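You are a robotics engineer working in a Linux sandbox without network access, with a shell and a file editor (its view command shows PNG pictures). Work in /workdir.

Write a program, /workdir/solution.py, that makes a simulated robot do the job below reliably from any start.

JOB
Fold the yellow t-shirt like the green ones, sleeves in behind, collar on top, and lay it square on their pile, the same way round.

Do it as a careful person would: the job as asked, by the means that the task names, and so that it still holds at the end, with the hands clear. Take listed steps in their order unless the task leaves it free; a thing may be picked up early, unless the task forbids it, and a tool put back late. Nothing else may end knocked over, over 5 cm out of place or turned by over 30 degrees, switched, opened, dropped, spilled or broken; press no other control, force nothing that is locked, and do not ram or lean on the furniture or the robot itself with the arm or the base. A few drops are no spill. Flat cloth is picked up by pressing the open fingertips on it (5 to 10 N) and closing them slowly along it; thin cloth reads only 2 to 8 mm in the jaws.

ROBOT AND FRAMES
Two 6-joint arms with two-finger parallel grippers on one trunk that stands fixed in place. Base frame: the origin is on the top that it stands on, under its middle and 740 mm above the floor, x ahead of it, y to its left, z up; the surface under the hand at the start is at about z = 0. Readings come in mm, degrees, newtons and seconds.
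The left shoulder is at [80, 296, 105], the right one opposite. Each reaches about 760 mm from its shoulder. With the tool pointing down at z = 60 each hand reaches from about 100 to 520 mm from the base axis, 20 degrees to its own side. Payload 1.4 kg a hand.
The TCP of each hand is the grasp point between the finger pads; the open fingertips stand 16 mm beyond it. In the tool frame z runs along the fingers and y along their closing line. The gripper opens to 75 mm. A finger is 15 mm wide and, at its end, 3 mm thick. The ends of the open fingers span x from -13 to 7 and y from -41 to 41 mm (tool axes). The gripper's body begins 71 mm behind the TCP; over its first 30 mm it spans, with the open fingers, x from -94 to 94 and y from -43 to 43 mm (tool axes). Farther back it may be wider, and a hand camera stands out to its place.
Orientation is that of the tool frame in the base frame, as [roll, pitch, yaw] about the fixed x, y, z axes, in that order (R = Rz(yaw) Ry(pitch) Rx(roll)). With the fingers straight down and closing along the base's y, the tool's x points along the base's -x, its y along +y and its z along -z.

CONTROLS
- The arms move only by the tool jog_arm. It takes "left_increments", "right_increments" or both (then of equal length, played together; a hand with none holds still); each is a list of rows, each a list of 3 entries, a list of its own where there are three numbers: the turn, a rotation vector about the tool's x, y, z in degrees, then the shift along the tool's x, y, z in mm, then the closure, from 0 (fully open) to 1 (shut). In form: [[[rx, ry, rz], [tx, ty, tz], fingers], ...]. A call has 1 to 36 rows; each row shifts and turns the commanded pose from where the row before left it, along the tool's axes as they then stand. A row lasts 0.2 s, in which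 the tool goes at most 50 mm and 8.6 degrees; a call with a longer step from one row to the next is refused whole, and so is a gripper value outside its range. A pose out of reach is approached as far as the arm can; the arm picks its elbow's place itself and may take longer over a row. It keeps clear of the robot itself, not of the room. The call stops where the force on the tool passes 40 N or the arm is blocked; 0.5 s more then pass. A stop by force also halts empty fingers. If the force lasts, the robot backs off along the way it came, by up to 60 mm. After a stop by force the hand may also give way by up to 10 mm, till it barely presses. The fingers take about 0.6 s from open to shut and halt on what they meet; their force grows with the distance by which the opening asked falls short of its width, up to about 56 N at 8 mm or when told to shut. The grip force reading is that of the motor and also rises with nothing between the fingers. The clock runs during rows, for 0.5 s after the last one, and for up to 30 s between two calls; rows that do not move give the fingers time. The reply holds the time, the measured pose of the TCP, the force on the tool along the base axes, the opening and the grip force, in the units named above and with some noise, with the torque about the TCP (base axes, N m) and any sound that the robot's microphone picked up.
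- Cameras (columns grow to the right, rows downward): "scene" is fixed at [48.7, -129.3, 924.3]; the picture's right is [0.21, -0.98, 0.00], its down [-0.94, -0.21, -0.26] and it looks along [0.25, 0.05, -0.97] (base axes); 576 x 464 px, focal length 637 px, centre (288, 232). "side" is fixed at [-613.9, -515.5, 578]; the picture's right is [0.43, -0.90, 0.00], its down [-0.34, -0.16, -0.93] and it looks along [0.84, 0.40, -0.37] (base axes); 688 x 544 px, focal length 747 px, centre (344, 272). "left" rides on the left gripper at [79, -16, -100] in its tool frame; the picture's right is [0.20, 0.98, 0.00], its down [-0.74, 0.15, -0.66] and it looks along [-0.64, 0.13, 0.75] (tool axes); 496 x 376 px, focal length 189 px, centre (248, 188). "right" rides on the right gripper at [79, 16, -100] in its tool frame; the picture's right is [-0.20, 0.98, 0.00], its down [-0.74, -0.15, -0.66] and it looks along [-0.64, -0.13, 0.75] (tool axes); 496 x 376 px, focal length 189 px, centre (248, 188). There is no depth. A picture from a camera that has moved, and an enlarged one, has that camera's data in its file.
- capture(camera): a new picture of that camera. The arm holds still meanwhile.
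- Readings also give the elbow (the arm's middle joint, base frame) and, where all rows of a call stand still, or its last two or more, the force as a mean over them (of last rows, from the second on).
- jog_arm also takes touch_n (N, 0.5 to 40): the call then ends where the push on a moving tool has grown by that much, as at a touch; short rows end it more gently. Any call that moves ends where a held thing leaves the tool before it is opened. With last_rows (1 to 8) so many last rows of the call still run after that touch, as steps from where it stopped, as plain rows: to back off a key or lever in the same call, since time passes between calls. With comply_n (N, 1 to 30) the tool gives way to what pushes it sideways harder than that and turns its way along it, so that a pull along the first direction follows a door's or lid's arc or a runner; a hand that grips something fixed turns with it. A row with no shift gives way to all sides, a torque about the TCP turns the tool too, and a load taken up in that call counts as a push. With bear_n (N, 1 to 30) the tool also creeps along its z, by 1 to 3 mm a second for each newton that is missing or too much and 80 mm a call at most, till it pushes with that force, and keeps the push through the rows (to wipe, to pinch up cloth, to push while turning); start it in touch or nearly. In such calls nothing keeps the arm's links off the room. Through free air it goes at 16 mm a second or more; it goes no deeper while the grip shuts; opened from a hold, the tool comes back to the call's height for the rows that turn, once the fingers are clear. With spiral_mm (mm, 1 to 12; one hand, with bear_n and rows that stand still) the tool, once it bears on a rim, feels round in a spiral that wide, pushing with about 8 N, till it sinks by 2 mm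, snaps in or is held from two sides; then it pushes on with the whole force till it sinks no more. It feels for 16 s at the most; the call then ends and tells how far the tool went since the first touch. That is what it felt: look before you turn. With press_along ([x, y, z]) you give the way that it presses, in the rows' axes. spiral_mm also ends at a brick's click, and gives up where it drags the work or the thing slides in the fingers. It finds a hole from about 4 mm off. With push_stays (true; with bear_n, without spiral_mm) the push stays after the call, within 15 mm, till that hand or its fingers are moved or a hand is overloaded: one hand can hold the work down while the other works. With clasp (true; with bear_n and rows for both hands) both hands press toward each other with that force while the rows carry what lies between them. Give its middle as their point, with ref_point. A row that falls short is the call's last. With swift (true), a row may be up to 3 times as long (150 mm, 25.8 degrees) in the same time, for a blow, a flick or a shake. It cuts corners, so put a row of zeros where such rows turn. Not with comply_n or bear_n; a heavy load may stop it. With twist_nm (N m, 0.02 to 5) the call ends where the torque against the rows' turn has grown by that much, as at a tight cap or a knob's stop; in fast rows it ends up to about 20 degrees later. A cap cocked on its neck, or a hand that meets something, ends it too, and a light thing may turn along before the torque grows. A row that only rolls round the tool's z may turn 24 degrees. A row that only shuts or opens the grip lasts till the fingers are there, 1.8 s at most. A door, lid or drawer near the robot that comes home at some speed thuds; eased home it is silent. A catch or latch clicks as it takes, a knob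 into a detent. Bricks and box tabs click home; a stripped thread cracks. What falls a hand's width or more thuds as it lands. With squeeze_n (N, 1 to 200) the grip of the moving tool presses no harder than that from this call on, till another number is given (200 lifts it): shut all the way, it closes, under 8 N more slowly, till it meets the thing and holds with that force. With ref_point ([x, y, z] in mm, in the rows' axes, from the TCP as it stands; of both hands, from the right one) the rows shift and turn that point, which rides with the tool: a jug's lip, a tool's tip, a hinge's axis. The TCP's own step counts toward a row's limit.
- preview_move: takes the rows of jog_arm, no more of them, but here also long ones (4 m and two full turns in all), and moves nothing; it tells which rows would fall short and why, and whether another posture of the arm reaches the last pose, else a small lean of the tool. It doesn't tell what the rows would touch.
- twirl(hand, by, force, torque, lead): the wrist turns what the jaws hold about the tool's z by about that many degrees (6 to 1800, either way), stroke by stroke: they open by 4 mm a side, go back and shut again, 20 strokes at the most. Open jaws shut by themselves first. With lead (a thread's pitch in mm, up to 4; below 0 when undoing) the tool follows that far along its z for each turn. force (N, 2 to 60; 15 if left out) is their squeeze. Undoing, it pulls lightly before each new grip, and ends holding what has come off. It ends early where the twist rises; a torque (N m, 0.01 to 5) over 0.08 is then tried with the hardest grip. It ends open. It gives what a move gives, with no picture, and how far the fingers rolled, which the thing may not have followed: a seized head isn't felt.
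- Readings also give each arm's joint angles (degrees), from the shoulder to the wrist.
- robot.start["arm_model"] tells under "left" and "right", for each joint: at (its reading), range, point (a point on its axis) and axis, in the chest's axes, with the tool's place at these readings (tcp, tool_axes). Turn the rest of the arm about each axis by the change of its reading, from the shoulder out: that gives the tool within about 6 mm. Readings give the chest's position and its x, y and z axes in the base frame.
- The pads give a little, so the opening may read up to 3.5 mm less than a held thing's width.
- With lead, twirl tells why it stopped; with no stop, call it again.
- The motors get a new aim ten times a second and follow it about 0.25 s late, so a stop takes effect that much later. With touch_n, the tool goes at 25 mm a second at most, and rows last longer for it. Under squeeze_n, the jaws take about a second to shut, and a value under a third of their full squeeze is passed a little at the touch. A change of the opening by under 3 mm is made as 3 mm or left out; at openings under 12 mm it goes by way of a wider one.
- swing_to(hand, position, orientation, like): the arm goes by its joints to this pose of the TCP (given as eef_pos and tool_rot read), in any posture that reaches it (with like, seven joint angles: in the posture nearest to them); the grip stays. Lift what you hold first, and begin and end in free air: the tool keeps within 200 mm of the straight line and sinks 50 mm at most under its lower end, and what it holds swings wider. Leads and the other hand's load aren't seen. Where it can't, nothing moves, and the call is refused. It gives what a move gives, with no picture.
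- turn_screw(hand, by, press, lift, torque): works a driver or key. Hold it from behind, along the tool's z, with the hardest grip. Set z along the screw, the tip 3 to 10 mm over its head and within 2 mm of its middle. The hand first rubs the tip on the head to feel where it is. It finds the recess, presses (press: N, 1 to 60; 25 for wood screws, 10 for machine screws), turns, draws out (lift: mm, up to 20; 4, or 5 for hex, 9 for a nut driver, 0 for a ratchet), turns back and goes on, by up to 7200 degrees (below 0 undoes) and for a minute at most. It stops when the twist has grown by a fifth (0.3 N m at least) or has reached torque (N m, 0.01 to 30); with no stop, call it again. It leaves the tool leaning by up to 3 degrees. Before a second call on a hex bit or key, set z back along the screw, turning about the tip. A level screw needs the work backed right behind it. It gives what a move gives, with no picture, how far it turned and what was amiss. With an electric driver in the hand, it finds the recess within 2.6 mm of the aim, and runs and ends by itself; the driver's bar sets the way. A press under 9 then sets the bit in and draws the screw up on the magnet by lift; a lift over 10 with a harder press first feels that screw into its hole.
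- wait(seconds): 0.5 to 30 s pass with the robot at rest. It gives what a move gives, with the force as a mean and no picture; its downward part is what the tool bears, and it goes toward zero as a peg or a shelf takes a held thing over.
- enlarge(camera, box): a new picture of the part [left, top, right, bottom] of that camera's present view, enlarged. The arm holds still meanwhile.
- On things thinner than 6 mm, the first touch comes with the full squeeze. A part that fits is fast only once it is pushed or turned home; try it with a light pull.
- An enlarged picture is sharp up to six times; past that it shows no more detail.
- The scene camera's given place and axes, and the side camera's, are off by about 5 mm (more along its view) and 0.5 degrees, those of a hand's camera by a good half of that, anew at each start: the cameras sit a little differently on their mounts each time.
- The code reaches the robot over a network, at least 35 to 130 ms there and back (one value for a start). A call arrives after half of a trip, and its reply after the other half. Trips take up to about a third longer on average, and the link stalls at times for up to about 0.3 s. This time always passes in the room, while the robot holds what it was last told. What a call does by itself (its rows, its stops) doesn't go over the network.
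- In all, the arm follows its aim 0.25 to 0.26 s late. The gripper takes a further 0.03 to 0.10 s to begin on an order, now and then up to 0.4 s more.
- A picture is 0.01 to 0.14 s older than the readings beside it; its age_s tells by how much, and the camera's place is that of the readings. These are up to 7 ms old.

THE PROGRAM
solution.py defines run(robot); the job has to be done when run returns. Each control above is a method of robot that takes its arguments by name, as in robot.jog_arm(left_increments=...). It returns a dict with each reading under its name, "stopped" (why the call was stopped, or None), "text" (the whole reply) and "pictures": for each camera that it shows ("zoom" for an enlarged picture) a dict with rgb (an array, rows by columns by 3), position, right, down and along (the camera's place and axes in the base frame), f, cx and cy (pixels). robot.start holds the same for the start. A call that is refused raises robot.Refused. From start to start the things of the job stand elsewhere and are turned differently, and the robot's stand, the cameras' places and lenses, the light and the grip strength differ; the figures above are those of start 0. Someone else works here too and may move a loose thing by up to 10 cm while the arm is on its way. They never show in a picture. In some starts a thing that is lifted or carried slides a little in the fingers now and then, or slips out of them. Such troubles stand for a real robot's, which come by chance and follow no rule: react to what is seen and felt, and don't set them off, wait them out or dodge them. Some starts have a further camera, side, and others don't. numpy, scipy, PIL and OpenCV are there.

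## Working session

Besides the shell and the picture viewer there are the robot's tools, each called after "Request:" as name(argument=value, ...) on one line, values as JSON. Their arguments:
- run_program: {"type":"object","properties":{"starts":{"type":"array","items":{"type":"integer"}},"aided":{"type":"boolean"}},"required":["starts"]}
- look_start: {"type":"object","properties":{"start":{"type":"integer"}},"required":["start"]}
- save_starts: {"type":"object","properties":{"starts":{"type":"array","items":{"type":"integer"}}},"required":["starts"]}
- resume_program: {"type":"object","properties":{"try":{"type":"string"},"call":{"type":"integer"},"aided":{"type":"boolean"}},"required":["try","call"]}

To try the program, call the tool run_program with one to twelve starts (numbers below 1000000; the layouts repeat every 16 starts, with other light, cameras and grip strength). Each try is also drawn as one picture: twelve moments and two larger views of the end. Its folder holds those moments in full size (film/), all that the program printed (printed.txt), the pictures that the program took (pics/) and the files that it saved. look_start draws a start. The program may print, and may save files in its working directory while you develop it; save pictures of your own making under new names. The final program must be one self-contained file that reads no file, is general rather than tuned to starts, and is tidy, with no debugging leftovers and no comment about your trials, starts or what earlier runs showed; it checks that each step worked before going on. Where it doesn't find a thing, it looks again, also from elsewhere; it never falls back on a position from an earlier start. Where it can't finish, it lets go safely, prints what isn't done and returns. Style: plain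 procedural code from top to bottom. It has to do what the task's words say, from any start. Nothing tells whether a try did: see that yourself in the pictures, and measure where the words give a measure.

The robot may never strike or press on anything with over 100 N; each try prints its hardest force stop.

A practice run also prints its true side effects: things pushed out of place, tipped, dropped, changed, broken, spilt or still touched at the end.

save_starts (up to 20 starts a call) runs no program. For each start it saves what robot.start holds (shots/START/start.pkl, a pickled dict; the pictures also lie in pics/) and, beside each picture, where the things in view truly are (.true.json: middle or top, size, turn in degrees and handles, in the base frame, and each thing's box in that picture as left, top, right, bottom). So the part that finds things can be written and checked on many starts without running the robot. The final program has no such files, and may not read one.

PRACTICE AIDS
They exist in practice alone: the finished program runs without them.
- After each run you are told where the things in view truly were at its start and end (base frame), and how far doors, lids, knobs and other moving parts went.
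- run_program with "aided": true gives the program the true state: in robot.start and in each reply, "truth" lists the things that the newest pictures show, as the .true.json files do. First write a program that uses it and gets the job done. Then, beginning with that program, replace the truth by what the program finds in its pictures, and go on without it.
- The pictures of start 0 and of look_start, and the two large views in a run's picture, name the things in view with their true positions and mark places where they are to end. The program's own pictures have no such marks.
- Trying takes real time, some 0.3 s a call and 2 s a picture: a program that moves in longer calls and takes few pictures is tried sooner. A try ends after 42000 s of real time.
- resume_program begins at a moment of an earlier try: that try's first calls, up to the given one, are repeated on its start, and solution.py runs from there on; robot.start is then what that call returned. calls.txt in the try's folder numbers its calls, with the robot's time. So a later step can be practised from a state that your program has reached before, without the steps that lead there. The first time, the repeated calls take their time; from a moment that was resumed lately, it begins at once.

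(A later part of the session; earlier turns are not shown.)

```bash
cd /workdir; ls; ls runs | tail -20; wc -l parts/*.py; cat parts/05_dev.py
```

```text
L.py
b.sh
bs.py
bs2.py
bv.py
ds.pkl
ds.py
ds2.py
dv.py
ed.py
exp.py
exp_016.py
exp_side.py
fin.py
fv.py
hd.py
hd2.py
hd3.py
hv.py
kin.py
m2.py
mock.py
motion.py
mv.py
ov.py
packs.py
parts
parts_017
parts_018
parts_019
parts_026
parts_029
parts_030
parts_033
parts_036
parts_038
parts_039
parts_old
pics
pk.py
pv.py
runs
rv.py
rv2.py
s1.py
s2.py
s3.py
shots
sm.py
solution.py
sq.py
start0
sv.py
sv2.py
t.py
t2.py
t3.py
tp.py
tq.py
tr.py
tr2.py
util.py
v
vw.py
x_begin.py
x_fold.py
x_hang.py
x_loose.py
x_push.py
x_res.py
x_roll.py
041_start109
041_start112
041_start113
041_start126
042_start105
042_start109
042_start112
042_start113
042_start125
042_start126
042_start127
042_start83
043_start105
043_start109
043_start112
043_start113
043_start120
043_start125
043_start127
043_start97
   44 parts/05_dev.py
  245 parts/10_arm.py
  249 parts/20_hands.py
  187 parts/30_sight.py
   95 parts/40_pile.py
  247 parts/50_spread.py
  195 parts/60_fold.py
   79 parts/65_slide.py
  299 parts/70_stack.py
   53 parts/80_job.py
 1693 total
CAP = 300.0
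import numpy as np; np.set_printoptions(suppress=True, linewidth=250)
def log(*a):
    with open("log.txt", "a") as f:
        print(*a, file=f)


def check_paths(paths):
    if last["time"] > CAP and not room.get("capped"):
        room["capped"] = True
        raise Unfinished("time cap")
    for h, p in paths.items():
        s = slack(h, p)
        if s.min() < -2.5: log("REACH", h, s.min().round(1), p[s.argmin()].round())
    both = [paths.get(h, aim[h][None]) for h in SIDE]
    n = max(len(b) for b in both)
    g = arms_apart(*[b[np.minimum(np.arange(n), len(b) - 1)] for b in both])
    if g.min() < 22: log("ARMS", g.min().round(), g.argmin(), n, [b[min(g.argmin(), len(b) - 1), :6].round().astype(int).tolist() for b in both])


def show(tag="", hands=("left", "right")):
    log(tag, last["time"], *[f"{h[0]} {measured(h)[:6].round().astype(int).tolist()} e{(measured(h)-aim[h])[:3].round().astype(int).tolist()} gap {last[h+'_finger_gap']}".replace(", ", ",") for h in hands])


def told(r):
    for t in r.get("truth", []):
        if "yellow" in t["name"]:
            log("   truth", str([t["own_corners"], t["neck"], t["lies_open"], t["top_z"], t["corners"]]).replace(".0,", ",").replace(".0]", "]").replace(" ", ""))
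        elif "green" in t["name"] and room.get(("green", t["centre"][2] > 20)) != t["centre"]:
            room["green", t["centre"][2] > 20] = t["centre"]; log("   green", t["centre"], t["yaw"] + 90, t["tilt"])


def boxed(b):
    log("BOX", last["time"], b["middle"].round(), round(heading(b["axis"])), b["size"].round(), round(b["fill"], 2), round(b["out"]))


def peek(robot):
    p = 0.5 * (aim["left"][:3] + aim["right"][:3]); p[2] = max(p[2] - 110, 60)
    if room.get("side"):
        u, z = project(room["side"], p); r = 230 * room["side"]["f"] / z
        told(robot.enlarge(camera="side", box=[int(max(0, u[0] - r)), int(max(0, u[1] - r)), int(min(688, u[0] + r)), int(min(544, u[1] + r))]))
    told(robot.capture(camera="right")); robot.capture(camera="left")
```

```bash
cd /workdir; cat parts/00*.py parts/10_arm.py parts/20_hands.py
```

```text
import cv2
import numpy as np
from scipy import interpolate, ndimage, optimize, spatial
from scipy.spatial.transform import Rotation as Rot

# ---------------------------------------------------------------- the arms
# A hand's pose is [x, y, z, tilt, lean, spin, closure]: the fingertips stand at x, y, z; the fingers
# tilt from straight down away from the arm's base, lean sideways, and spin about themselves.

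SIDE = {"left": 1.0, "right": -1.0}
OTHER = {"left": "right", "right": "left"}
DOWN = np.diag([-1.0, 1.0, -1.0])
UPPER_ARM, FOREARM, FOREARM_BEND = 264.0, 252.2, 13.76
WRIST, HAND, HAND_OFFSET = 74.0, 165.7, 44.5
FINGERTIPS = np.array([-3.0, 0.0, 16.0])
JOINT_LOW = np.array([-135.0, -83.0, 7.0, -84.0, 8.0, -113.0])
JOINT_HIGH = np.array([135.0, 113.0, 169.0, 84.0, 172.0, 113.0])
MAST = np.array([[0.0, 0.0, 0.0], [0.0, 0.0, 70.0], [-200.0, 0.0, 750.0]])
UP = np.array([0.0, 0.0, 1.0])

room = {"wall": (np.array([0.70, 0.714, 0.0]), 541.0)}
aim = {}
last = {}


class Unfinished(Exception):
    """The job cannot go on; the message tells why."""


def unit(v):
    return np.asarray(v, float) / max(np.linalg.norm(v), 1e-9)


def heading(v):
    return np.degrees(np.arctan2(v[1], v[0]))


def toward(degrees):
    return np.array([np.cos(np.radians(degrees)), np.sin(np.radians(degrees))])


def left_of(v):
    return np.array([-v[1], v[0]])


def wrap(degrees):
    return (degrees + 180.0) % 360.0 - 180.0


def foot(hand):
    return np.array([60.0, 300.0 * SIDE[hand], 0.0])


def reach(hand, p):
    return np.linalg.norm(p[:2] - foot(hand)[:2])


def facing(hand, p):
    p = np.asarray(p, float)
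    return np.degrees(np.arctan2(p[..., 1] - foot(hand)[1], p[..., 0] - foot(hand)[0]))


def axes_of(hand, poses):
    """Tool axes (n, 3, 3) of poses (n, 7)."""
    poses = np.atleast_2d(poses)
    wrist = Rot.from_euler("YXZ", poses[:, 3:6] * [-1, 1, -1], degrees=True)
    return (Rot.from_euler("z", facing(hand, poses)[:, None], degrees=True) * wrist).as_matrix() @ DOWN


def pose_of(hand, p, axes, closure):
    """The pose with the fingertips at p and these tool axes; or one pose for each of many axes."""
    turned = Rot.from_euler("z", -facing(hand, p), degrees=True) * Rot.from_matrix(axes @ DOWN)
    poses = np.zeros(np.shape(axes)[:-2] + (7,))
    poses[..., :3], poses[..., 3:6], poses[..., 6] = p, turned.as_euler("YXZ", degrees=True) * [-1, 1, -1], closure
    return poses


def posture(hand, poses):
    """Joint angles and the places of the arm's parts for poses (n, 7)."""
    poses = np.atleast_2d(poses)
    R = axes_of(hand, poses)
    p = poses[:, :3] - R @ FINGERTIPS
    x, z = R[:, :, 0], R[:, :, 2]
    root = foot(hand) + 105.0 * UP
    w = p - HAND_OFFSET * x - HAND * z - root
    yaw = np.arctan2(w[:, 1], w[:, 0])
    out = np.stack([np.cos(yaw), np.sin(yaw), 0 * yaw], 1)
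    pitch = np.arctan2((z * out).sum(1), z[:, 2]) % (2 * np.pi)
    r = (w * out).sum(1) - 20.0 - WRIST * np.sin(pitch)
    h = w[:, 2] - WRIST * np.cos(pitch)
    cosine = (r * r + h * h - UPPER_ARM ** 2 - FOREARM ** 2) / (2 * UPPER_ARM * FOREARM)
    bend = np.arccos(np.clip(cosine, -1, 1))
    shoulder = np.arctan2(r, h) - np.arctan2(FOREARM * np.sin(bend), UPPER_ARM + FOREARM * np.cos(bend))
    elbow = bend + np.radians(FOREARM_BEND)
    x0 = np.cos(pitch)[:, None] * out - np.sin(pitch)[:, None] * UP
    roll = np.arctan2((x * np.cross(z, x0)).sum(1), (x * x0).sum(1))
    swing = np.arccos(np.clip((z * np.cross(UP, out)).sum(1), -1, 1))
    angles = np.degrees(np.stack([yaw, shoulder, elbow, pitch - shoulder - elbow, swing, roll], 1))
    parts = {
        "shoulder": root + 20.0 * out,
        "elbow": root + (20.0 + UPPER_ARM * np.sin(shoulder))[:, None] * out + UPPER_ARM * np.cos(shoulder)[:, None] * UP,
        "wrist": root + (20.0 + r)[:, None] * out + h[:, None] * UP,
        "cuff": root + w,
        "body": p + R @ np.array([-44.0, 0.0, -90.0]),
        "camera": p + R @ np.array([79.0, -16.0 * SIDE[hand], -100.0]),
        "motor": root + w - 50.0 * x0,
        "tip": poses[:, :3],
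    }
    return angles, 200.0 * (np.interp(poses[:, 2], [15.0, 40.0, 160.0], [0.68, 0.84, 0.95]) - cosine), parts


def segment_distance(p, a, b):
    d = b - a
    s = np.clip(((p - a) * d).sum(-1) / (d * d).sum(-1), 0, 1)
    return np.linalg.norm(p - a - s[..., None] * d, axis=-1)


def slack(hand, poses):
    """How far poses stay inside the joints' ranges and clear of robot and room; below 0 they don't."""
    angles, stretch, parts = posture(hand, poses)
    normal, wall = room["wall"]
    gaps = [segment_distance(parts["camera"], parts["shoulder"], parts["elbow"]) - 62.0,
            np.linalg.norm(parts["camera"] - parts["shoulder"], axis=1) - 85.0,
            parts["camera"][:, 2] - 32.0, parts["body"][:, 2] - 48.0]
    for name, radius in (("tip", 22.0), ("camera", 28.0), ("body", 62.0), ("cuff", 50.0), ("motor", 45.0), ("wrist", 55.0)):
        at = parts[name]
        gaps += [wall - 10.0 - radius - at @ normal,
                 segment_distance(at, foot(hand), foot(hand) + 105.0 * UP) - 45.0 - radius,
                 segment_distance(at, MAST[0], MAST[1]) - 55.0 - radius,
                 segment_distance(at, MAST[1], MAST[2]) - 28.0 - radius]
    in_range = np.minimum(angles - JOINT_LOW, JOINT_HIGH - angles).min(1)
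    return np.minimum(np.minimum(in_range, stretch), np.min(gaps, axis=0) / 2.0)


def arm_balls(hand, poses):
    """The arm as a chain of balls: middles (n, m, 3) and radii (m)."""
    parts = posture(hand, poses)[2]
    balls = [(parts["camera"], 26.0), (parts["body"], 60.0), (parts["cuff"], 48.0), (parts["motor"], 42.0), (parts["tip"], 14.0),
             (0.5 * (parts["tip"] + parts["body"]), 38.0)]
    for a, b in (("shoulder", "elbow"), ("elbow", "wrist")):
        balls += [(parts[a] + s * (parts[b] - parts[a]) + 20.0 * UP, 48.0) for s in (0.25, 0.5, 0.75, 1.0)]
    return np.stack([b[0] for b in balls], 1), np.array([b[1] for b in balls])


def arms_apart(left, right):
    """The gap between the two arms for paired poses."""
    a, ra = arm_balls("left", left)
    b, rb = arm_balls("right", right)
    return (np.linalg.norm(a[:, :, None] - b[:, None], axis=3) - ra[:, None] - rb).min((1, 2))


def within_reach(hand, poses):
    """The poses, each with its tilt changed as little as the arm needs."""
    poses = np.array(np.atleast_2d(poses), float)
    changes = np.array(sorted(np.arange(-60.0, 121.0, 3.0), key=abs))
    tried = np.repeat(poses[:, None], len(changes), 1)
    tried[:, :, 3] += changes
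    room_left = slack(hand, tried.reshape(-1, 7)).reshape(len(poses), -1)
    return tried[np.arange(len(poses)), np.argmax(np.minimum(room_left, 0.0), axis=1)]


def plan_paths(routes, speed):
    """One pose a row for each hand, through its waypoints; the hands pass their waypoints together."""
    count = max(len(r) for r in routes.values())
    points = {h: np.array([aim[h]] + [r[min(i, len(r) - 1)] for i in range(count)], float)
              for h, r in routes.items()}
    spans = np.max([np.abs(np.diff(w, axis=0) * [1, 1, 1, 3, 3, 3, 60]).max(1) for w in points.values()], axis=0)
    marks = np.concatenate([[0.0]] + [i + np.linspace(0, 1, int(s / 12.0) + 2)[1:] for i, s in enumerate(spans)])
    fine, cost = {}, np.full(len(marks) - 1, 1e-4)
    for hand, w in points.items():
        path = within_reach(hand, np.stack([np.interp(marks, np.arange(count + 1), c) for c in w.T], 1))
        path[1:-1, 3] = ndimage.uniform_filter1d(path[:, 3], 3, mode="nearest")[1:-1]
        path[0] = w[0]
        R = Rot.from_matrix(axes_of(hand, path))
        turn = np.degrees((R[:-1].inv() * R[1:]).magnitude())
        shift = np.linalg.norm(np.diff(path[:, :3] - R.apply(FINGERTIPS), axis=0), axis=1)
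        cost = np.max([cost, shift / (0.2 * speed), turn / (8.0 if speed <= 245 else 16.0), np.abs(np.diff(path[:, 6])) / 0.34], axis=0)
        fine[hand] = path
    clock = np.concatenate([[0.0], np.cumsum(cost)])
    ticks = np.linspace(0, clock[-1], int(np.ceil(clock[-1] - 1e-6)) + 1)[1:]
    return {h: np.stack([np.interp(ticks, clock, c) for c in path.T], 1) for h, path in fine.items()}


def measured(hand):
    axes = Rot.from_euler("xyz", last[hand + "_tool_rot"], degrees=True).as_matrix()
    gap = last[hand + "_finger_gap"]
    closure = 1.0 if gap < 12.0 else opening(gap)
    return pose_of(hand, np.array(last[hand + "_eef_pos"], float) + axes @ FINGERTIPS, axes, closure)


def anchor(robot, hand):
    """Makes the commanded pose known again: the hand is sent to where it stands."""
    aim[hand] = measured(hand)
    try:
        last.update(robot.swing_to(hand=hand, position=last[hand + "_eef_pos"], orientation=last[hand + "_tool_rot"]))
    except robot.Refused as e:
        log("ANCHOR", e)  # DEV
        pass


def rows_of(hand, path):
    """The rows that take a hand from where it is aimed through a path's poses."""
    poses = np.vstack([aim[hand], path])
    R = Rot.from_matrix(axes_of(hand, poses))
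    turns = (R[:-1].inv() * R[1:]).as_rotvec(degrees=True)
    shifts = R[:-1].inv().apply(np.diff(poses[:, :3] - R.apply(FINGERTIPS), axis=0))
    return [[t.tolist(), s.tolist(), float(np.clip(c, 0, 1))] for t, s, c in zip(turns, shifts, poses[1:, 6])]


def play(robot, paths):
    """Sends the hands along paths of one pose a row. False if the robot stopped short."""
    count = max(len(p) for p in paths.values())
    paths = {h: np.asarray(p)[np.minimum(np.arange(count), len(p) - 1)] for h, p in paths.items()}
    for first in range(0, count, 36):
        rows = {hand + "_increments": rows_of(hand, path[first:first + 36]) for hand, path in paths.items()}
        swift = any(np.linalg.norm(turn) > 8.55 or np.linalg.norm(shift) > 49.5 for some in rows.values() for turn, shift, _ in some)
        reply = robot.jog_arm(**rows, **({"swift": True} if swift else {}))
        last.update(reply)
        for hand, path in paths.items():
            aim[hand] = np.array(path[first:first + 36][-1])
        if reply["stopped"] or any("out of reach" in key for key in reply):
            log("STOP", reply["stopped"], [str(v)[:90] for k, v in reply.items() if "out of reach" in k], [(measured(h)[:3].round().tolist(), last[h + "_force"]) for h in paths])  # DEV
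            for hand in paths:
                anchor(robot, hand)
            return False
    return True


def move(robot, routes, speed=240.0, rest=0):
    paths = plan_paths(routes, speed)
    check_paths(paths)  # DEV
    return play(robot, {h: np.vstack([p] + [p[-1:]] * rest) for h, p in paths.items()})


def changed(pose, xy=None, z=None, tilt=None, lean=None, spin=None, closure=None):
    """A copy of a pose with some of its values replaced."""
    pose = np.array(pose, float)
    for where, value in ((slice(0, 2), xy), (2, z), (3, tilt), (4, lean), (5, spin), (6, closure)):
        if value is not None:
            pose[where] = value
    return pose


def opening(mm):
    return 1.0 - mm / 75.0


# ---------------------------------------------------------------- handling cloth

ELBOW_ROOM = 36.0


def parked(hand):
    """A pose that leaves the table free for the scene camera."""
    return np.array([*{"left": (60.0, 480.0), "right": (130.0, -510.0)}[hand], 110.0, 0.0, 0.0, 0.0, opening(40)])


def ready(hand):
    """The pose by way of which a hand leaves its parking place and returns to it."""
    return changed(parked(hand), xy=foot(hand)[:2] + [190.0, -20.0 * SIDE[hand]], z=130.0)


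def grip_choices(hand, xy, closing, leeway, z):
    """Poses that pinch at a point along a heading, as (cost, pose), best first."""
    ways = np.array([(closing + half + turn, tilt, lean, abs(turn), abs(lean))
                     for half in (0.0, 180.0) for turn in np.arange(-leeway, leeway + 1.0, 15.0)
                     for tilt in np.arange(-60.0, 61.0, 5.0) for lean in (0.0, -10.0, 10.0, -20.0, 20.0)])
    axes = Rot.from_euler("ZYX", np.stack([ways[:, 0] - 90.0, -ways[:, 1], ways[:, 2]], 1), degrees=True).as_matrix() @ DOWN
    poses = pose_of(hand, np.array([xy[0], xy[1], z]), axes, 0.0)
    out = 10.0 * unit(xy - foot(hand)[:2])
    fits = np.min([slack(hand, poses + [*step, 0, 0, 0, 0]) for step in ((0, 0, 0), (*out, 30), (*-out, 30))], axis=0) >= 0
    radial = np.abs(np.sin(np.radians(poses[:, 5]))) * max(reach(hand, xy) - 380.0, 0.0)
    cost = np.abs(ways[:, 1]) + 4.0 * ways[:, 4] + 0.35 * ways[:, 3] + 0.04 * np.abs(poses[:, 5]) + 0.4 * radial
    return [(cost[i], poses[i]) for i in np.argsort(cost) if fits[i]]


def holds(hand):
    return 0.8 < last[hand + "_finger_gap"] < 25.0 and aim[hand][6] > 0.99


def route_to(hand, pose, clear):
    """Waypoints through free air to a pose."""
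    route = [changed(aim[hand], z=max(aim[hand][2], clear))]
    if SIDE[hand] * (aim[hand][1] - foot(hand)[1]) > 60.0 and aim[hand][0] < 200.0:
        route.append(changed(ready(hand), spin=0.4 * pose[5], closure=pose[6]))
    return route + [changed(pose, z=max(pose[2], clear)), pose]


def give_of(hand, xy):
    """How far beyond the fingertips the soft arm has to be sent to press with about 7 N."""
    return 13.0 + 0.04 * max(reach(hand, xy) - 240.0, 0.0)


def droop_of(hand, xy):
    """How much lower than they read the fingertips of a far stretched arm may stand."""
    return 0.12 * max(reach(hand, xy) - 430.0, 0.0)


def closing_line(hand, pose, way):
    """The level direction in which the fingers close, the one of its two senses that lies nearer to way."""
    line = unit(axes_of(hand, pose)[0, :2, 1])
    return line if line @ way > 0 else -line


def pinch(robot, grips, inward, wanted=None, gap=36.0, clear=75.0, press=True):
    """Presses the open fingertips on the cloth and closes them. grips: hand -> pose; inward: hand -> way into the cloth.

    With wanted (hand -> depth) a hand takes an edge: its camera sets one finger about so far inside that edge,
    and the hand moves as it closes, so that this finger stands still.
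    Returns the holds: for each hand its pose and how far inside the edge it has closed."""
    lines = {h: closing_line(h, g, inward[h]) for h, g in grips.items()}
    slides = {h: (0.5 * gap if wanted else 8.0) * line for h, line in lines.items()}
    shorts = {h: (0.9 if wanted else 0.0) * droop_of(h, g) * toward(facing(h, g)) for h, g in grips.items()}
    starts = {h: within_reach(h, changed(g, g[:2] - slides[h] + shorts[h], closure=opening(gap)))[0] for h, g in grips.items()}
    hovers = {h: changed(s, z=s[2] + 20.0 + droop_of(h, s)) for h, s in starts.items()}
    routes = {h: route_to(h, hover, starts[h][2] + clear) for h, hover in hovers.items()}
    longest = max(len(r) for r in routes.values())
    if not move(robot, {h: r[:1] * (longest - len(r)) + r for h, r in routes.items()}, speed=300.0):
        return {}
    show("  hover", grips)  # DEV
    lows = {h: changed(s, s[:2] - 0.5 * np.clip(measured(h)[:2] - s[:2], -12.0, 12.0),
                       s[2] + (7.0 - 0.8 * give_of(h, s) + 0.5 * droop_of(h, s) if press else 0.0)) for h, s in starts.items()}
    play(robot, {h: np.array([0.5 * (hovers[h] + low), low, low]) for h, low in lows.items()})
    wanted, astray = wanted or dict.fromkeys(grips, 0.0), list(grips) if wanted else []
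    depths = dict(wanted)
    for moves_left in (2, 1, 0):
        paths = {}
        for hand in astray:
            lowest = measured(hand)[:3] - 10.0 * abs(axes_of(hand, measured(hand))[0, 2, 0]) * UP
            inside = edge_under(robot.capture(camera=hand)["pictures"][hand], lowest, lines[hand])
            depths[hand] = wanted[hand] if inside is None else inside + 0.5 * gap
            log("  edge", hand, inside, measured(hand)[:3].round())  # DEV
            step = np.clip(wanted[hand] - depths[hand], -25.0, 25.0)
            low = within_reach(hand, changed(lows[hand], lows[hand][:2] + step * lines[hand]))[0]
            if abs(step) > 7.0 and moves_left and np.linalg.norm(low[:2]) > 122.0:
                top = max(hovers[hand][2], measured(hand)[2] + 18.0 + droop_of(hand, low))
                lifted, over, lows[hand] = changed(lows[hand], z=top), changed(low, z=top), low
                paths[hand] = np.array([lifted, lifted, lifted, over, over, 0.5 * (over + low), low, low])
        astray = list(paths)
        if paths:
            play(robot, paths)
    held, paths = {}, {}
    for hand, grip in grips.items():
        at, slide = measured(hand), slides[hand]
        deeper = max(aim[hand][2] - at[2] + give_of(hand, at), 3.0) if press else 0.0
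        back = unit(foot(hand)[:2] - at[:2])
        pressed = changed(aim[hand], aim[hand][:2] + 0.7 * deeper * back, aim[hand][2] - deeper)
        shut = changed(pressed, pressed[:2] + slide + 0.6 * droop_of(hand, at) * back, pressed[2] - 2.0, closure=1.0)
        paths[hand] = np.vstack([0.5 * (aim[hand] + pressed), np.linspace(pressed, shut, 6), shut])
        held[hand] = (changed(grip, at[:2] + slide, at[2], closure=1.0),
                      wanted[hand] + np.clip(depths[hand] - wanted[hand], -10.0, 10.0))
    for _ in range(3):
        if play(robot, paths):
            break
        paths = {h: np.vstack([np.linspace(aim[h], path[-1], 7)[1:], path[-1]]) for h, path in paths.items()}
    show("  pinch", grips)  # DEV
    return held


def take_hold(robot, grips, inward, depths=None, gap=36.0, least=0.0, aside=0.0):
    """Pinches; a hand that holds nothing, or less than least, tries again farther in and aside. Returns the holds, or None."""
    if grips is None:
        log("NO GRIP")  # DEV
        return None
    held = pinch(robot, grips, inward, depths, gap)
    again = {h: changed(g, g[:2] + 6.0 * inward[h] + aside) for h, g in grips.items() if not holds(h) or last[h + "_finger_gap"] < least}
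    if again:
        move(robot, {h: [changed(aim[h], closure=opening(30.0)), changed(aim[h], z=grips[h][2] + 50.0, closure=opening(30.0))] for h in again})
        held.update(pinch(robot, again, inward, depths and {h: depths[h] + 6.0 for h in again}, gap + 6.0, 50.0))
    if all(holds(hand) for hand in grips):
        return held
    let_go(robot)
    return None


def carry(robot, routes, speed, rest=0):
    """Moves hands that hold cloth. If one loses it or is stopped on the way, both set it down and the answer is False."""
    arrived = move(robot, routes, speed, rest) or all(np.linalg.norm(aim[h][:3] - route[-1][:3]) < 30.0 for h, route in routes.items())
    if arrived and all(holds(hand) for hand in routes):
        return True
    let_go(robot)
    return False


def set_down(robot, routes, speed):
    """Carries cloth along routes; their last step makes up for how far the soft arms have trailed until then."""
    if not carry(robot, {h: route[:-1] for h, route in routes.items()}, speed):
        return False
    lags = {h: np.clip(aim[h][:2] - measured(h)[:2], -12.0, 12.0) for h in routes}
    return carry(robot, {h: [changed(route[-1], route[-1][:2] + lags[h])] for h, route in routes.items()}, 0.7 * speed)


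def held_at(hand, xy, z):
    """The pose of a hand that holds cloth at a point, as upright as it can."""
    return changed(aim[hand], xy, z, tilt=min(aim[hand][3], 20.0), lean=0.0)


def is_parked(hand):
    return np.linalg.norm(aim[hand][:3] - parked(hand)[:3]) < 1.0


def park(robot, leads):
    """Sends hands to their parking places by way of leads (hand -> waypoints); one by one if they are stopped."""
    routes = {h: lead + [ready(h), parked(h)] for h, lead in leads.items() if not is_parked(h)}
    if not routes or move(robot, routes, speed=300.0):
        return
    for hand in 2 * list(routes):
        clear = changed(aim[hand], aim[hand][:2] + 0.25 * (ready(hand)[:2] - aim[hand][:2]), max(aim[hand][2], 100.0) + 20.0)
        if is_parked(hand) or move(robot, {hand: [clear, ready(hand), parked(hand)]}):
            continue
        axes = axes_of(hand, ready(hand))[0]
        try:
            last.update(robot.swing_to(hand=hand, position=(ready(hand)[:3] - axes @ FINGERTIPS).tolist(),
                                       orientation=Rot.from_matrix(axes).as_euler("xyz", degrees=True).tolist()))
            aim[hand] = changed(ready(hand), closure=aim[hand][6])
        except robot.Refused:
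            continue


def let_go(robot, away=None, gap=24.0, hands=tuple(SIDE), stay=False):
    """Lowers what the hands hold, opens them, strokes the cloth out along away (hand -> step) and parks them.

    A hand that lies on its side rises as it opens, so that its lower finger doesn't press on what is under it."""
    shut = [hand for hand in hands if aim[hand][6] > 0.9]
    high = [hand for hand in shut if holds(hand) and aim[hand][2] > 90.0]
    if high:
        move(robot, {h: [changed(aim[h], z=70.0)] for h in high})
    if shut:
        rises = {h: 1.8 + gap * max(abs(axes_of(h, aim[h])[0, 2, 1]) - 0.5, 0.0) for h in shut}
        play(robot, {h: np.array([changed(aim[h], z=aim[h][2] + k * rises[h], closure=opening(gap)) for k in (0.5, 0.9, 1.0)]) for h in shut})
    leads = {h: 2 * [changed(aim[h], z=max(aim[h][2], 110.0))] for h in hands}
    for hand in shut:
        off = aim[hand][:2] + (away[hand] if away else 0.0)
        leads[hand] = [changed(aim[hand], off, aim[hand][2] + (25.0 if aim[hand][3] < 60.0 else 6.0), closure=opening(gap)),
                       changed(aim[hand], off + 30.0 * unit(ready(hand)[:2] - off), aim[hand][2] + 80.0, closure=opening(gap))]
    if stay:
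        move(robot, leads, speed=300.0)
    else:
        park(robot, leads)


def carried(hand, grip, xy, z, upright=1.0, turn=0.0):
    """The pose of a hand that has carried its hold elsewhere, turned it, and come so much of the way upright."""
    spin = grip[5] + wrap(facing(hand, xy) - facing(hand, grip)) - turn
    return changed(grip, xy, z, (1.0 - upright) * grip[3], (1.0 - upright) * grip[4], spin, 1.0)


def grips_for(wishes, z=0.0):
    """The best poses to pinch with, or None. wishes: hand -> (point, closing heading, leeway)."""
    choices = {}
    for hand, (xy, closing, leeway) in wishes.items():
        choices[hand] = grip_choices(hand, np.asarray(xy, float), closing, leeway, z)[:100]
        if not choices[hand]:
            return None
    if len(choices) == 1:
        return {hand: found[0][1] for hand, found in choices.items()}
    pairs = sorted(((a + b, left, right) for a, left in choices["left"] for b, right in choices["right"]), key=lambda p: p[0])
    clear = arms_apart(np.array([p[1] for p in pairs]), np.array([p[2] for p in pairs])) >= ELBOW_ROOM
    return dict(zip(SIDE, pairs[np.argmax(clear)][1:])) if clear.any() else None


def leaned_apart(routes, gap=ELBOW_ROOM):
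    """Routes of both hands, with the hands leaned and spun as little as it takes to keep the arms a gap apart."""
    leans, spins = np.array([(lean, spin) for lean in np.arange(0.0, 41.0, 5.0) for spin in (0.0, -15.0, 15.0)]).T
    i, j = np.indices((len(leans), len(leans))).reshape(2, -1)
    cost = leans[i] ** 2 + leans[j] ** 2 + 2.0 * (spins[i] ** 2 + spins[j] ** 2)
    result = {hand: [] for hand in SIDE}
    for poses in zip(routes["left"], routes["right"]):
        hinge = np.array([*left_of(unit(poses[0][:2] - poses[1][:2])), 0.0])
        tried = []
        for hand, pose in zip(SIDE, poses):
            turns = Rot.from_rotvec(np.outer(leans, SIDE[hand] * hinge), degrees=True) * Rot.from_rotvec(np.outer(spins, UP), degrees=True)
            tried.append(within_reach(hand, pose_of(hand, pose[:3], turns.as_matrix() @ axes_of(hand, pose)[0], pose[6])))
        fits = np.minimum(slack("left", tried[0]), 0.0)[i] + np.minimum(slack("right", tried[1]), 0.0)[j]
        best = np.argmax(300.0 * (np.minimum(arms_apart(tried[0][i], tried[1][j]), gap) + 3.0 * fits) - cost)
        result["left"].append(tried[0][i[best]])
        result["right"].append(tried[1][j[best]])
    return result


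def tipped(hand, pose, way, degrees):
    """The pose with the hand's body leaned toward a level direction."""
    turn = Rot.from_rotvec(degrees * np.array([*left_of(unit(way)), 0.0]), degrees=True)
    return pose_of(hand, pose[:3], turn.as_matrix() @ axes_of(hand, pose)[0], pose[6])


def arc(hand, hold, step, end, rise, tip):
    """Waypoints that carry a held edge over by a step; the hand ends higher by end and leaned that way by tip."""
    lift = 0.5 * give_of(hand, hold)
    route = [changed(hold, z=hold[2] + lift)]
    for s in np.linspace(0.0, 1.0, 7)[1:]:
        z = hold[2] + lift + (end - lift) * s + rise * np.linalg.norm(step) * np.sin(np.pi * s)
        route.append(tipped(hand, carried(hand, hold, hold[:2] + (0.5 - 0.5 * np.cos(np.pi * s)) * step, z, s), step, tip * s))
    return routecat: 'parts/00*.py': No such file or directory
```

```bash
cd /workdir; cat parts/30_sight.py parts/40_pile.py
```

```text
# ---------------------------------------------------------------- seeing
# Pictures are redrawn as seen from straight above, on one grid over the table.

CELL = 2.0
GRID = np.stack(np.meshgrid(np.arange(-160.0, 800.0, CELL), np.arange(-760.0, 620.0, CELL), indexing="ij"), -1)


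def project(picture, points):
    """Pixel (column, row) and depth of points (..., 3)."""
    d = np.asarray(points, float) - picture["position"]
    depth = d @ np.asarray(picture["along"], float)
    scale = picture["f"] / np.maximum(depth, 1.0)
    return np.stack([picture["cx"] + scale * (d @ np.asarray(picture["right"], float)),
                     picture["cy"] + scale * (d @ np.asarray(picture["down"], float))], -1), depth


def sample(picture, xy, z):
    """The picture's colours at places (rows, columns, 2) of a level plane, and which of them it shows."""
    pixels, depth = project(picture, np.concatenate([xy, np.full(xy.shape[:2] + (1,), float(z))], -1))
    rgb = np.asarray(picture["rgb"], np.float32)
    shown = (depth > 20.0) & (pixels > 1.0).all(-1) & (pixels < np.array(rgb.shape[1::-1]) - 1.0).all(-1)
    pixels = np.clip(pixels - 0.5, -5.0, 5000.0).astype(np.float32)
    return cv2.remap(cv2.GaussianBlur(rgb, (0, 0), 0.8), pixels[..., 0], pixels[..., 1], cv2.INTER_LINEAR), shown


def tints(colours):
    """How yellow and how green colours are, whatever their brightness."""
    r, g, b = np.moveaxis(np.log(colours + 4.0), -1, 0)
    return (g - b) - 0.6 * (r - g), g - r


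def largest_patch(mask, least=1.0):
    """The largest patch of a mask, with those that have at least this share of its size."""
    labels, count = ndimage.label(ndimage.binary_opening(mask, iterations=1))
    if not count:
        return np.zeros_like(mask)
    sizes = np.bincount(labels.ravel())[1:]
    return ndimage.binary_fill_holes(np.isin(labels, 1 + np.flatnonzero(sizes >= least * sizes.max())))


def yellow_mask(colours, shown, least):
    """Where the yellow cloth is, told from the bare table round it."""
    yellow, green = tints(colours)
    lit = shown & (colours.max(-1) > 0.3 * np.percentile(colours.max(-1)[shown], 80))
    warm = lit & (green < -0.03)
    if warm.sum() < 200:
        return np.zeros_like(shown)
    table, cloth = np.percentile(yellow[warm], [20.0, 99.0])
    if cloth - table < 0.2:
        return np.zeros_like(shown)
    for _ in range(3):
        mask = largest_patch(shown & (green < 0.0) & (colours.max(-1) > 25.0) & (yellow > 0.5 * (table + cloth)), least)
        rim = ndimage.binary_dilation(mask, iterations=12) & ~ndimage.binary_dilation(mask, iterations=3) & warm
        if mask.sum() < 50 or rim.sum() < 50:
            break
        table, cloth = np.median(yellow[rim]), np.median(yellow[mask])
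    return mask


def outline_of(mask):
    contour = max(cv2.findContours(mask.astype(np.uint8), cv2.RETR_EXTERNAL, cv2.CHAIN_APPROX_NONE)[0], key=len)[:, 0]
    return GRID[contour[:, 1], contour[:, 0]]


def on_table(xy):
    normal, wall = room["wall"]
    return (xy @ normal[:2] < wall - 3.0) & (xy @ normal[:2] > -240.0)


def shirt_in(picture, z=4.0, least=1.0):
    """The places that the yellow shirt and its print cover, its outline, and where the bare table shows; or None."""
    colours, shown = sample(picture, GRID, z)
    shown &= on_table(GRID)
    mask = yellow_mask(colours, shown, least) if shown.any() else shown
    if mask.sum() * CELL ** 2 < 4000.0:
        return None
    sealed = ndimage.binary_fill_holes(mask | ndimage.binary_closing(mask, iterations=6))
    printed = ndimage.binary_opening(sealed & (colours[..., 2] > colours[..., 0] + 3.0) & (colours[..., 2] > colours[..., 1]))
    mask = ndimage.binary_fill_holes(mask | printed)
    warmth, light = np.log((colours[..., 0] + 4.0) / (colours[..., 2] + 4.0)), colours.max(-1)
    bare = shown & ~mask & (warmth > np.median(warmth[shown & ~mask]) - 0.16) & (light > 0.42 * np.median(light[shown]))
    return {"mask": mask, "points": GRID[mask], "outline": outline_of(mask), "area": mask.sum() * CELL ** 2, "print": GRID[printed],
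            "bare": bare, "picture": picture}


def edges_along(points, origin, axis, stations):
    """The cloth's right and left edges (offsets to the left of an axis) at stations along that axis."""
    along, across = (points - origin) @ axis, (points - origin) @ left_of(axis)
    slices = [across[np.abs(along - v) <= 2.5] for v in stations]
    return np.array([(s.min(), s.max()) if len(s) else (np.nan, np.nan) for s in slices])


def stitched(shirt, middle, inward, offsets, edge):
    """Whether a line of stitches runs just inside an edge; edge is how far inward it lies at offsets from its middle."""
    along, steps = np.arange(offsets[0], offsets[-1]), np.arange(-45.0, 70.0)
    colours, _ = sample(shirt["picture"], middle - along[:, None, None] * left_of(inward) + steps[:, None] * inward, 6.0)
    line = ndimage.gaussian_filter(np.log(colours[..., :2].sum(-1) + 8.0), (4.0, 1.2), order=(0, 2))
    near = np.abs(steps - np.interp(along, offsets, edge)[:, None] - 16.0) < 8.0
    return np.percentile((line * near).max(1), 15.0) > 0.012


def reach_past(shirt, places, out):
    """How far the cloth reaches past places, along out; nan where something hides its edge."""
    past = np.array([edges_along(shirt["points"], place, -left_of(out), [0.0])[0, 1] for place in places])
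    cells = np.nan_to_num((places + np.outer(past + 9.0, out) - GRID[0, 0]) / CELL).astype(int)
    return np.where(shirt["bare"][cells[:, 0], cells[:, 1]], past, np.nan)


def body_frame(shirt, axis):
    """The middle of the hem, the direction to the collar, the width and the length of a shirt that lies flat."""
    points = shirt["points"]
    hem = points.mean(0)
    for _ in range(3):
        hem = hem + axis * np.percentile((points - hem) @ axis, 1.0)
        stations = np.arange(35.0, 230.0, 8.0)
        edges = edges_along(points, hem, axis, stations)
        seen = np.isfinite(edges[:, 0])
        slope, offset = np.polyfit(stations[seen], edges[seen].mean(1), 1)
        hem, axis = hem + offset * left_of(axis), unit(axis + slope * left_of(axis))
    ends = edges_along(points, hem, -left_of(axis), np.arange(-60.0, 61.0, 10.0))
    start = np.nanmedian(ends[:, 0])
    return {"hem": hem + start * axis, "axis": axis, "width": np.nanmedian(edges[:, 1] - edges[:, 0]) + CELL,
            "length": np.nanpercentile(ends[:, 1], 75) - start + CELL}


def box_of(shirt, axis):
    """The rectangle that a folded shirt fills, with how fully it does and how far anything sticks out of it."""
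    origin = shirt["points"].mean(0)
    best = None
    for turn in np.arange(-24.0, 25.0, 1.0):
        way = toward(heading(axis) + turn)
        frame = np.array([way, left_of(way)])
        local = (shirt["points"] - origin) @ frame.T
        low, high = np.percentile(local, [1.5, 98.5], axis=0)
        size = (high - low) / 0.97
        if best is None or size.prod() < best["size"].prod():
            best = {"middle": origin + 0.5 * (low + high) @ frame, "axis": way, "size": size, "fill": shirt["area"] / size.prod(),
                    "out": (np.abs(local - 0.5 * (low + high)) - 0.5 * size).max()}
    return best


def edge_under(picture, tips, inward):
    """How far inside the cloth's edge the point between the fingertips stands, along inward; None if no edge shows."""
    steps = np.arange(-62.0, 62.5, 1.0)
    near = left_of(inward) * np.sign(left_of(inward) @ (np.asarray(picture["position"], float)[:2] - tips[:2]))
    colours, _ = sample(picture, tips[:2] + steps[None, :, None] * inward + np.arange(6.0, 15.0, 2.0)[:, None, None] * near, tips[2] + 2.0)
    yellow = np.median(tints(colours)[0], axis=0)
    yellow = np.clip(yellow, *np.percentile(yellow, [20.0, 80.0]))
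    rise = np.convolve(yellow, np.repeat([1.0, -1.0], 12) / 12.0, "valid")
    return -(steps[np.argmax(rise)] + 11.5) if rise.max() > 0.1 else None


def plate_seen(picture, hand):
    """Where the inner end of an arm's base plate seems to be, and where it is; None if it is out of view."""
    x, y = np.meshgrid(np.arange(-25.0, 145.5, 0.5), np.arange(145.0, 265.5, 0.5), indexing="ij")
    plate = (np.abs(x - foot(hand)[0]) < 35.0) & (y > 200.0)
    colours, shown = sample(picture, np.stack([x, SIDE[hand] * y], -1)[50:-50, 50:-50], 2.0)
    if shown.mean() < 0.3:
        return None
    dark, bright = np.percentile(colours.sum(-1)[shown], [3.0, 80.0])
    vote = shown * np.clip(4.0 * (0.5 * (dark + bright) - colours.sum(-1)) / (bright - dark + 1.0), -1.0, 1.0)
    fit = cv2.matchTemplate(2.0 * plate.astype(np.float32) - 1.0, vote.astype(np.float32), cv2.TM_CCORR) / np.abs(vote).sum()
    if fit.max() < 0.8:
        return None
    shift = 25.0 - 0.5 * np.array(np.unravel_index(np.argmax(fit), fit.shape))
    place = np.array([foot(hand)[0], 200.0 * SIDE[hand], 2.0])
    return place + [shift[0], SIDE[hand] * shift[1], 0.0], place


def remounted(picture, error):
    """The picture with its camera shifted (mm) and turned (degrees) by error."""
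    turn = Rot.from_rotvec(error[3:], degrees=True)
    axes = {k: turn.apply(np.array(picture[k], float)) for k in ("right", "down", "along")}
    return {**picture, **axes, "position": np.asarray(picture["position"], float) + error[:3]}


def scene_error(picture):
    """How the scene camera sits on its mount, judged by the robot's own base plates."""
    marks = [mark for mark in (plate_seen(picture, hand) for hand in SIDE) if mark]

    def misfit(error):
        pixels = [project(remounted(picture, error), true)[0] - project(picture, seen)[0] for seen, true in marks]
        return np.concatenate(pixels + [error / [5.0, 5.0, 8.0, 0.5, 0.5, 0.5]])

    return optimize.least_squares(misfit, np.zeros(6)).x


# ---------------------------------------------------------------- the pile
# A folded shirt is known by its middle and the direction to its collar.

PILE_TOP = 40.0
FOLDED = np.array([228.0, 186.0])
PILE_CORNER = np.array([112.0, 88.0])
HALF_TOP = np.array([[-110.0, 0.0], [-109.0, 76.0], [-99.0, 86.0], [88.0, 89.0], [98.0, 63.0], [110.0, 50.0], [100.0, 24.0], [98.0, 0.0]])


def frame_of(axis):
    return np.array([axis, left_of(axis)])


def rays_to_plane(picture, pixels, z):
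    """Where pixels (n, 2) lie on a level plane."""
    slopes = (pixels - [picture["cx"], picture["cy"]]) / picture["f"]
    rays = slopes @ np.array([picture["right"], picture["down"]], float) + picture["along"]
    position = np.asarray(picture["position"], float)
    return position[:2] + rays[:, :2] * ((z - position[2]) / np.minimum(rays[:, 2:], -1e-3))


def green_mask(colours, shown):
    """Where the green cloth is, and where there is light enough to tell."""
    light = colours.sum(-1)
    r, g, b = np.moveaxis(np.log(colours + 4.0), -1, 0)
    lit = shown & (light > 0.3 * np.percentile(light[shown], 70))
    return (g - r > max(np.percentile((g - r)[lit], 20.0) + 0.14, 0.04)) & (g - b > 0.04), lit


def green_top(picture):
    """The upper face of the pile: places that it covers, places of its print, and pixels of its free edge."""
    colours, shown = sample(picture, GRID, PILE_TOP)
    if (shown & on_table(GRID)).sum() < 5000:
        return None
    greenish, lit = green_mask(colours, shown & on_table(GRID))
    green, light = largest_patch(lit & greenish), colours.sum(-1)
    if green.sum() * CELL ** 2 < 5000.0:
        return None
    blue = lit & (colours[..., 2] > 1.16 * colours[..., 1]) & ndimage.binary_dilation(green, iterations=8)
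    top = largest_patch(green & (light > 0.72 * np.median(light[green])) | ndimage.binary_dilation(blue, iterations=2))
    hidden = ~shown | ndimage.binary_opening(~lit & ~greenish, iterations=3)
    free = top & ~ndimage.binary_erosion(top) & ~ndimage.binary_dilation(hidden, iterations=4)
    if blue.sum() < 30 or free.sum() < 60:
        return None
    return GRID[top], GRID[blue], project(picture, np.column_stack([GRID[free], np.full(free.sum(), PILE_TOP)]))[0][::2]


def pile_corner(picture, tips, axis):
    """Where the right corner of the pile's crease lies, as the fingertips will find it; None if it doesn't show."""
    steps = np.arange(-140.0, 140.0, CELL)
    colours, shown = sample(picture, tips[:2] + steps[:, None, None] * axis + steps[None, :, None] * left_of(axis), PILE_TOP - 4.0)
    greenish, lit = green_mask(colours, shown)
    green = largest_patch(greenish & lit)
    columns = np.flatnonzero(green.any(0))
    if len(columns) < 25:
        return None
    return tips[:2] + np.median(steps[np.argmax(green[:, columns[10:40]], axis=0)]) * axis + steps[columns[0]] * left_of(axis)


def off_outline(points, middle, axis):
    """How far points lie from the outline of a folded shirt."""
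    local = np.stack([(points - middle) @ axis, np.abs((points - middle) @ left_of(axis))], 1)
    return segment_distance(local[:, None], HALF_TOP[:-1], HALF_TOP[1:]).min(1)


def drooped(picture, tips, droop):
    """A hand's picture, with the hand turned about its fingertips (degrees about x and y) and raised (mm) by droop."""
    turn, lever = np.array([droop[0], droop[1], 0.0]), np.asarray(picture["position"], float) - tips
    return remounted(picture, np.concatenate([Rot.from_rotvec(turn, degrees=True).apply(lever) - lever + droop[2] * UP, turn]))


def pile_in(picture, tips, known=None):
    """The pile in a hand's picture, as the fingertips will find it, with the hand's droop; None if it doesn't show.

    known is where its middle has been found from close by."""
    top = green_top(picture)
    if top is None:
        return None
    covered, printed, edge = top

    def misfit(x):
        off = off_outline(rays_to_plane(drooped(picture, tips, x[3:]), edge, PILE_TOP), x[:2], toward(x[2]))
        return np.concatenate([off / 4.0, x[3:] / [3.0, 3.0, 10.0], np.tile((x[:2] - known) / 4.0, 20) if known is not None else []])

    middle = covered.mean(0)
    to_collar = middle - printed.mean(0)
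    fits = [optimize.least_squares(misfit, [*middle, heading(to_collar) + turn, 0.0, 0.0, 0.0], loss="soft_l1", f_scale=0.7, max_nfev=25)
            for turn in (-40.0, 0.0, 40.0)]
    x = min(fits, key=lambda fit: fit.cost).x
    fit = np.percentile(misfit(x)[:len(edge)], 80)
    sure = np.linalg.norm(to_collar - 43.0 * toward(x[2])) < 15.0 and fit < 1.5 and np.abs(x[3:5]).max() < 10.0
    log("PILE", last.get("time"), x.round(1), (4.0 * fit).round(1), sure)  # DEV
    return {"middle": x[:2] if sure else middle, "axis": toward(x[2]), "droop": x[3:], "sure": sure}
```

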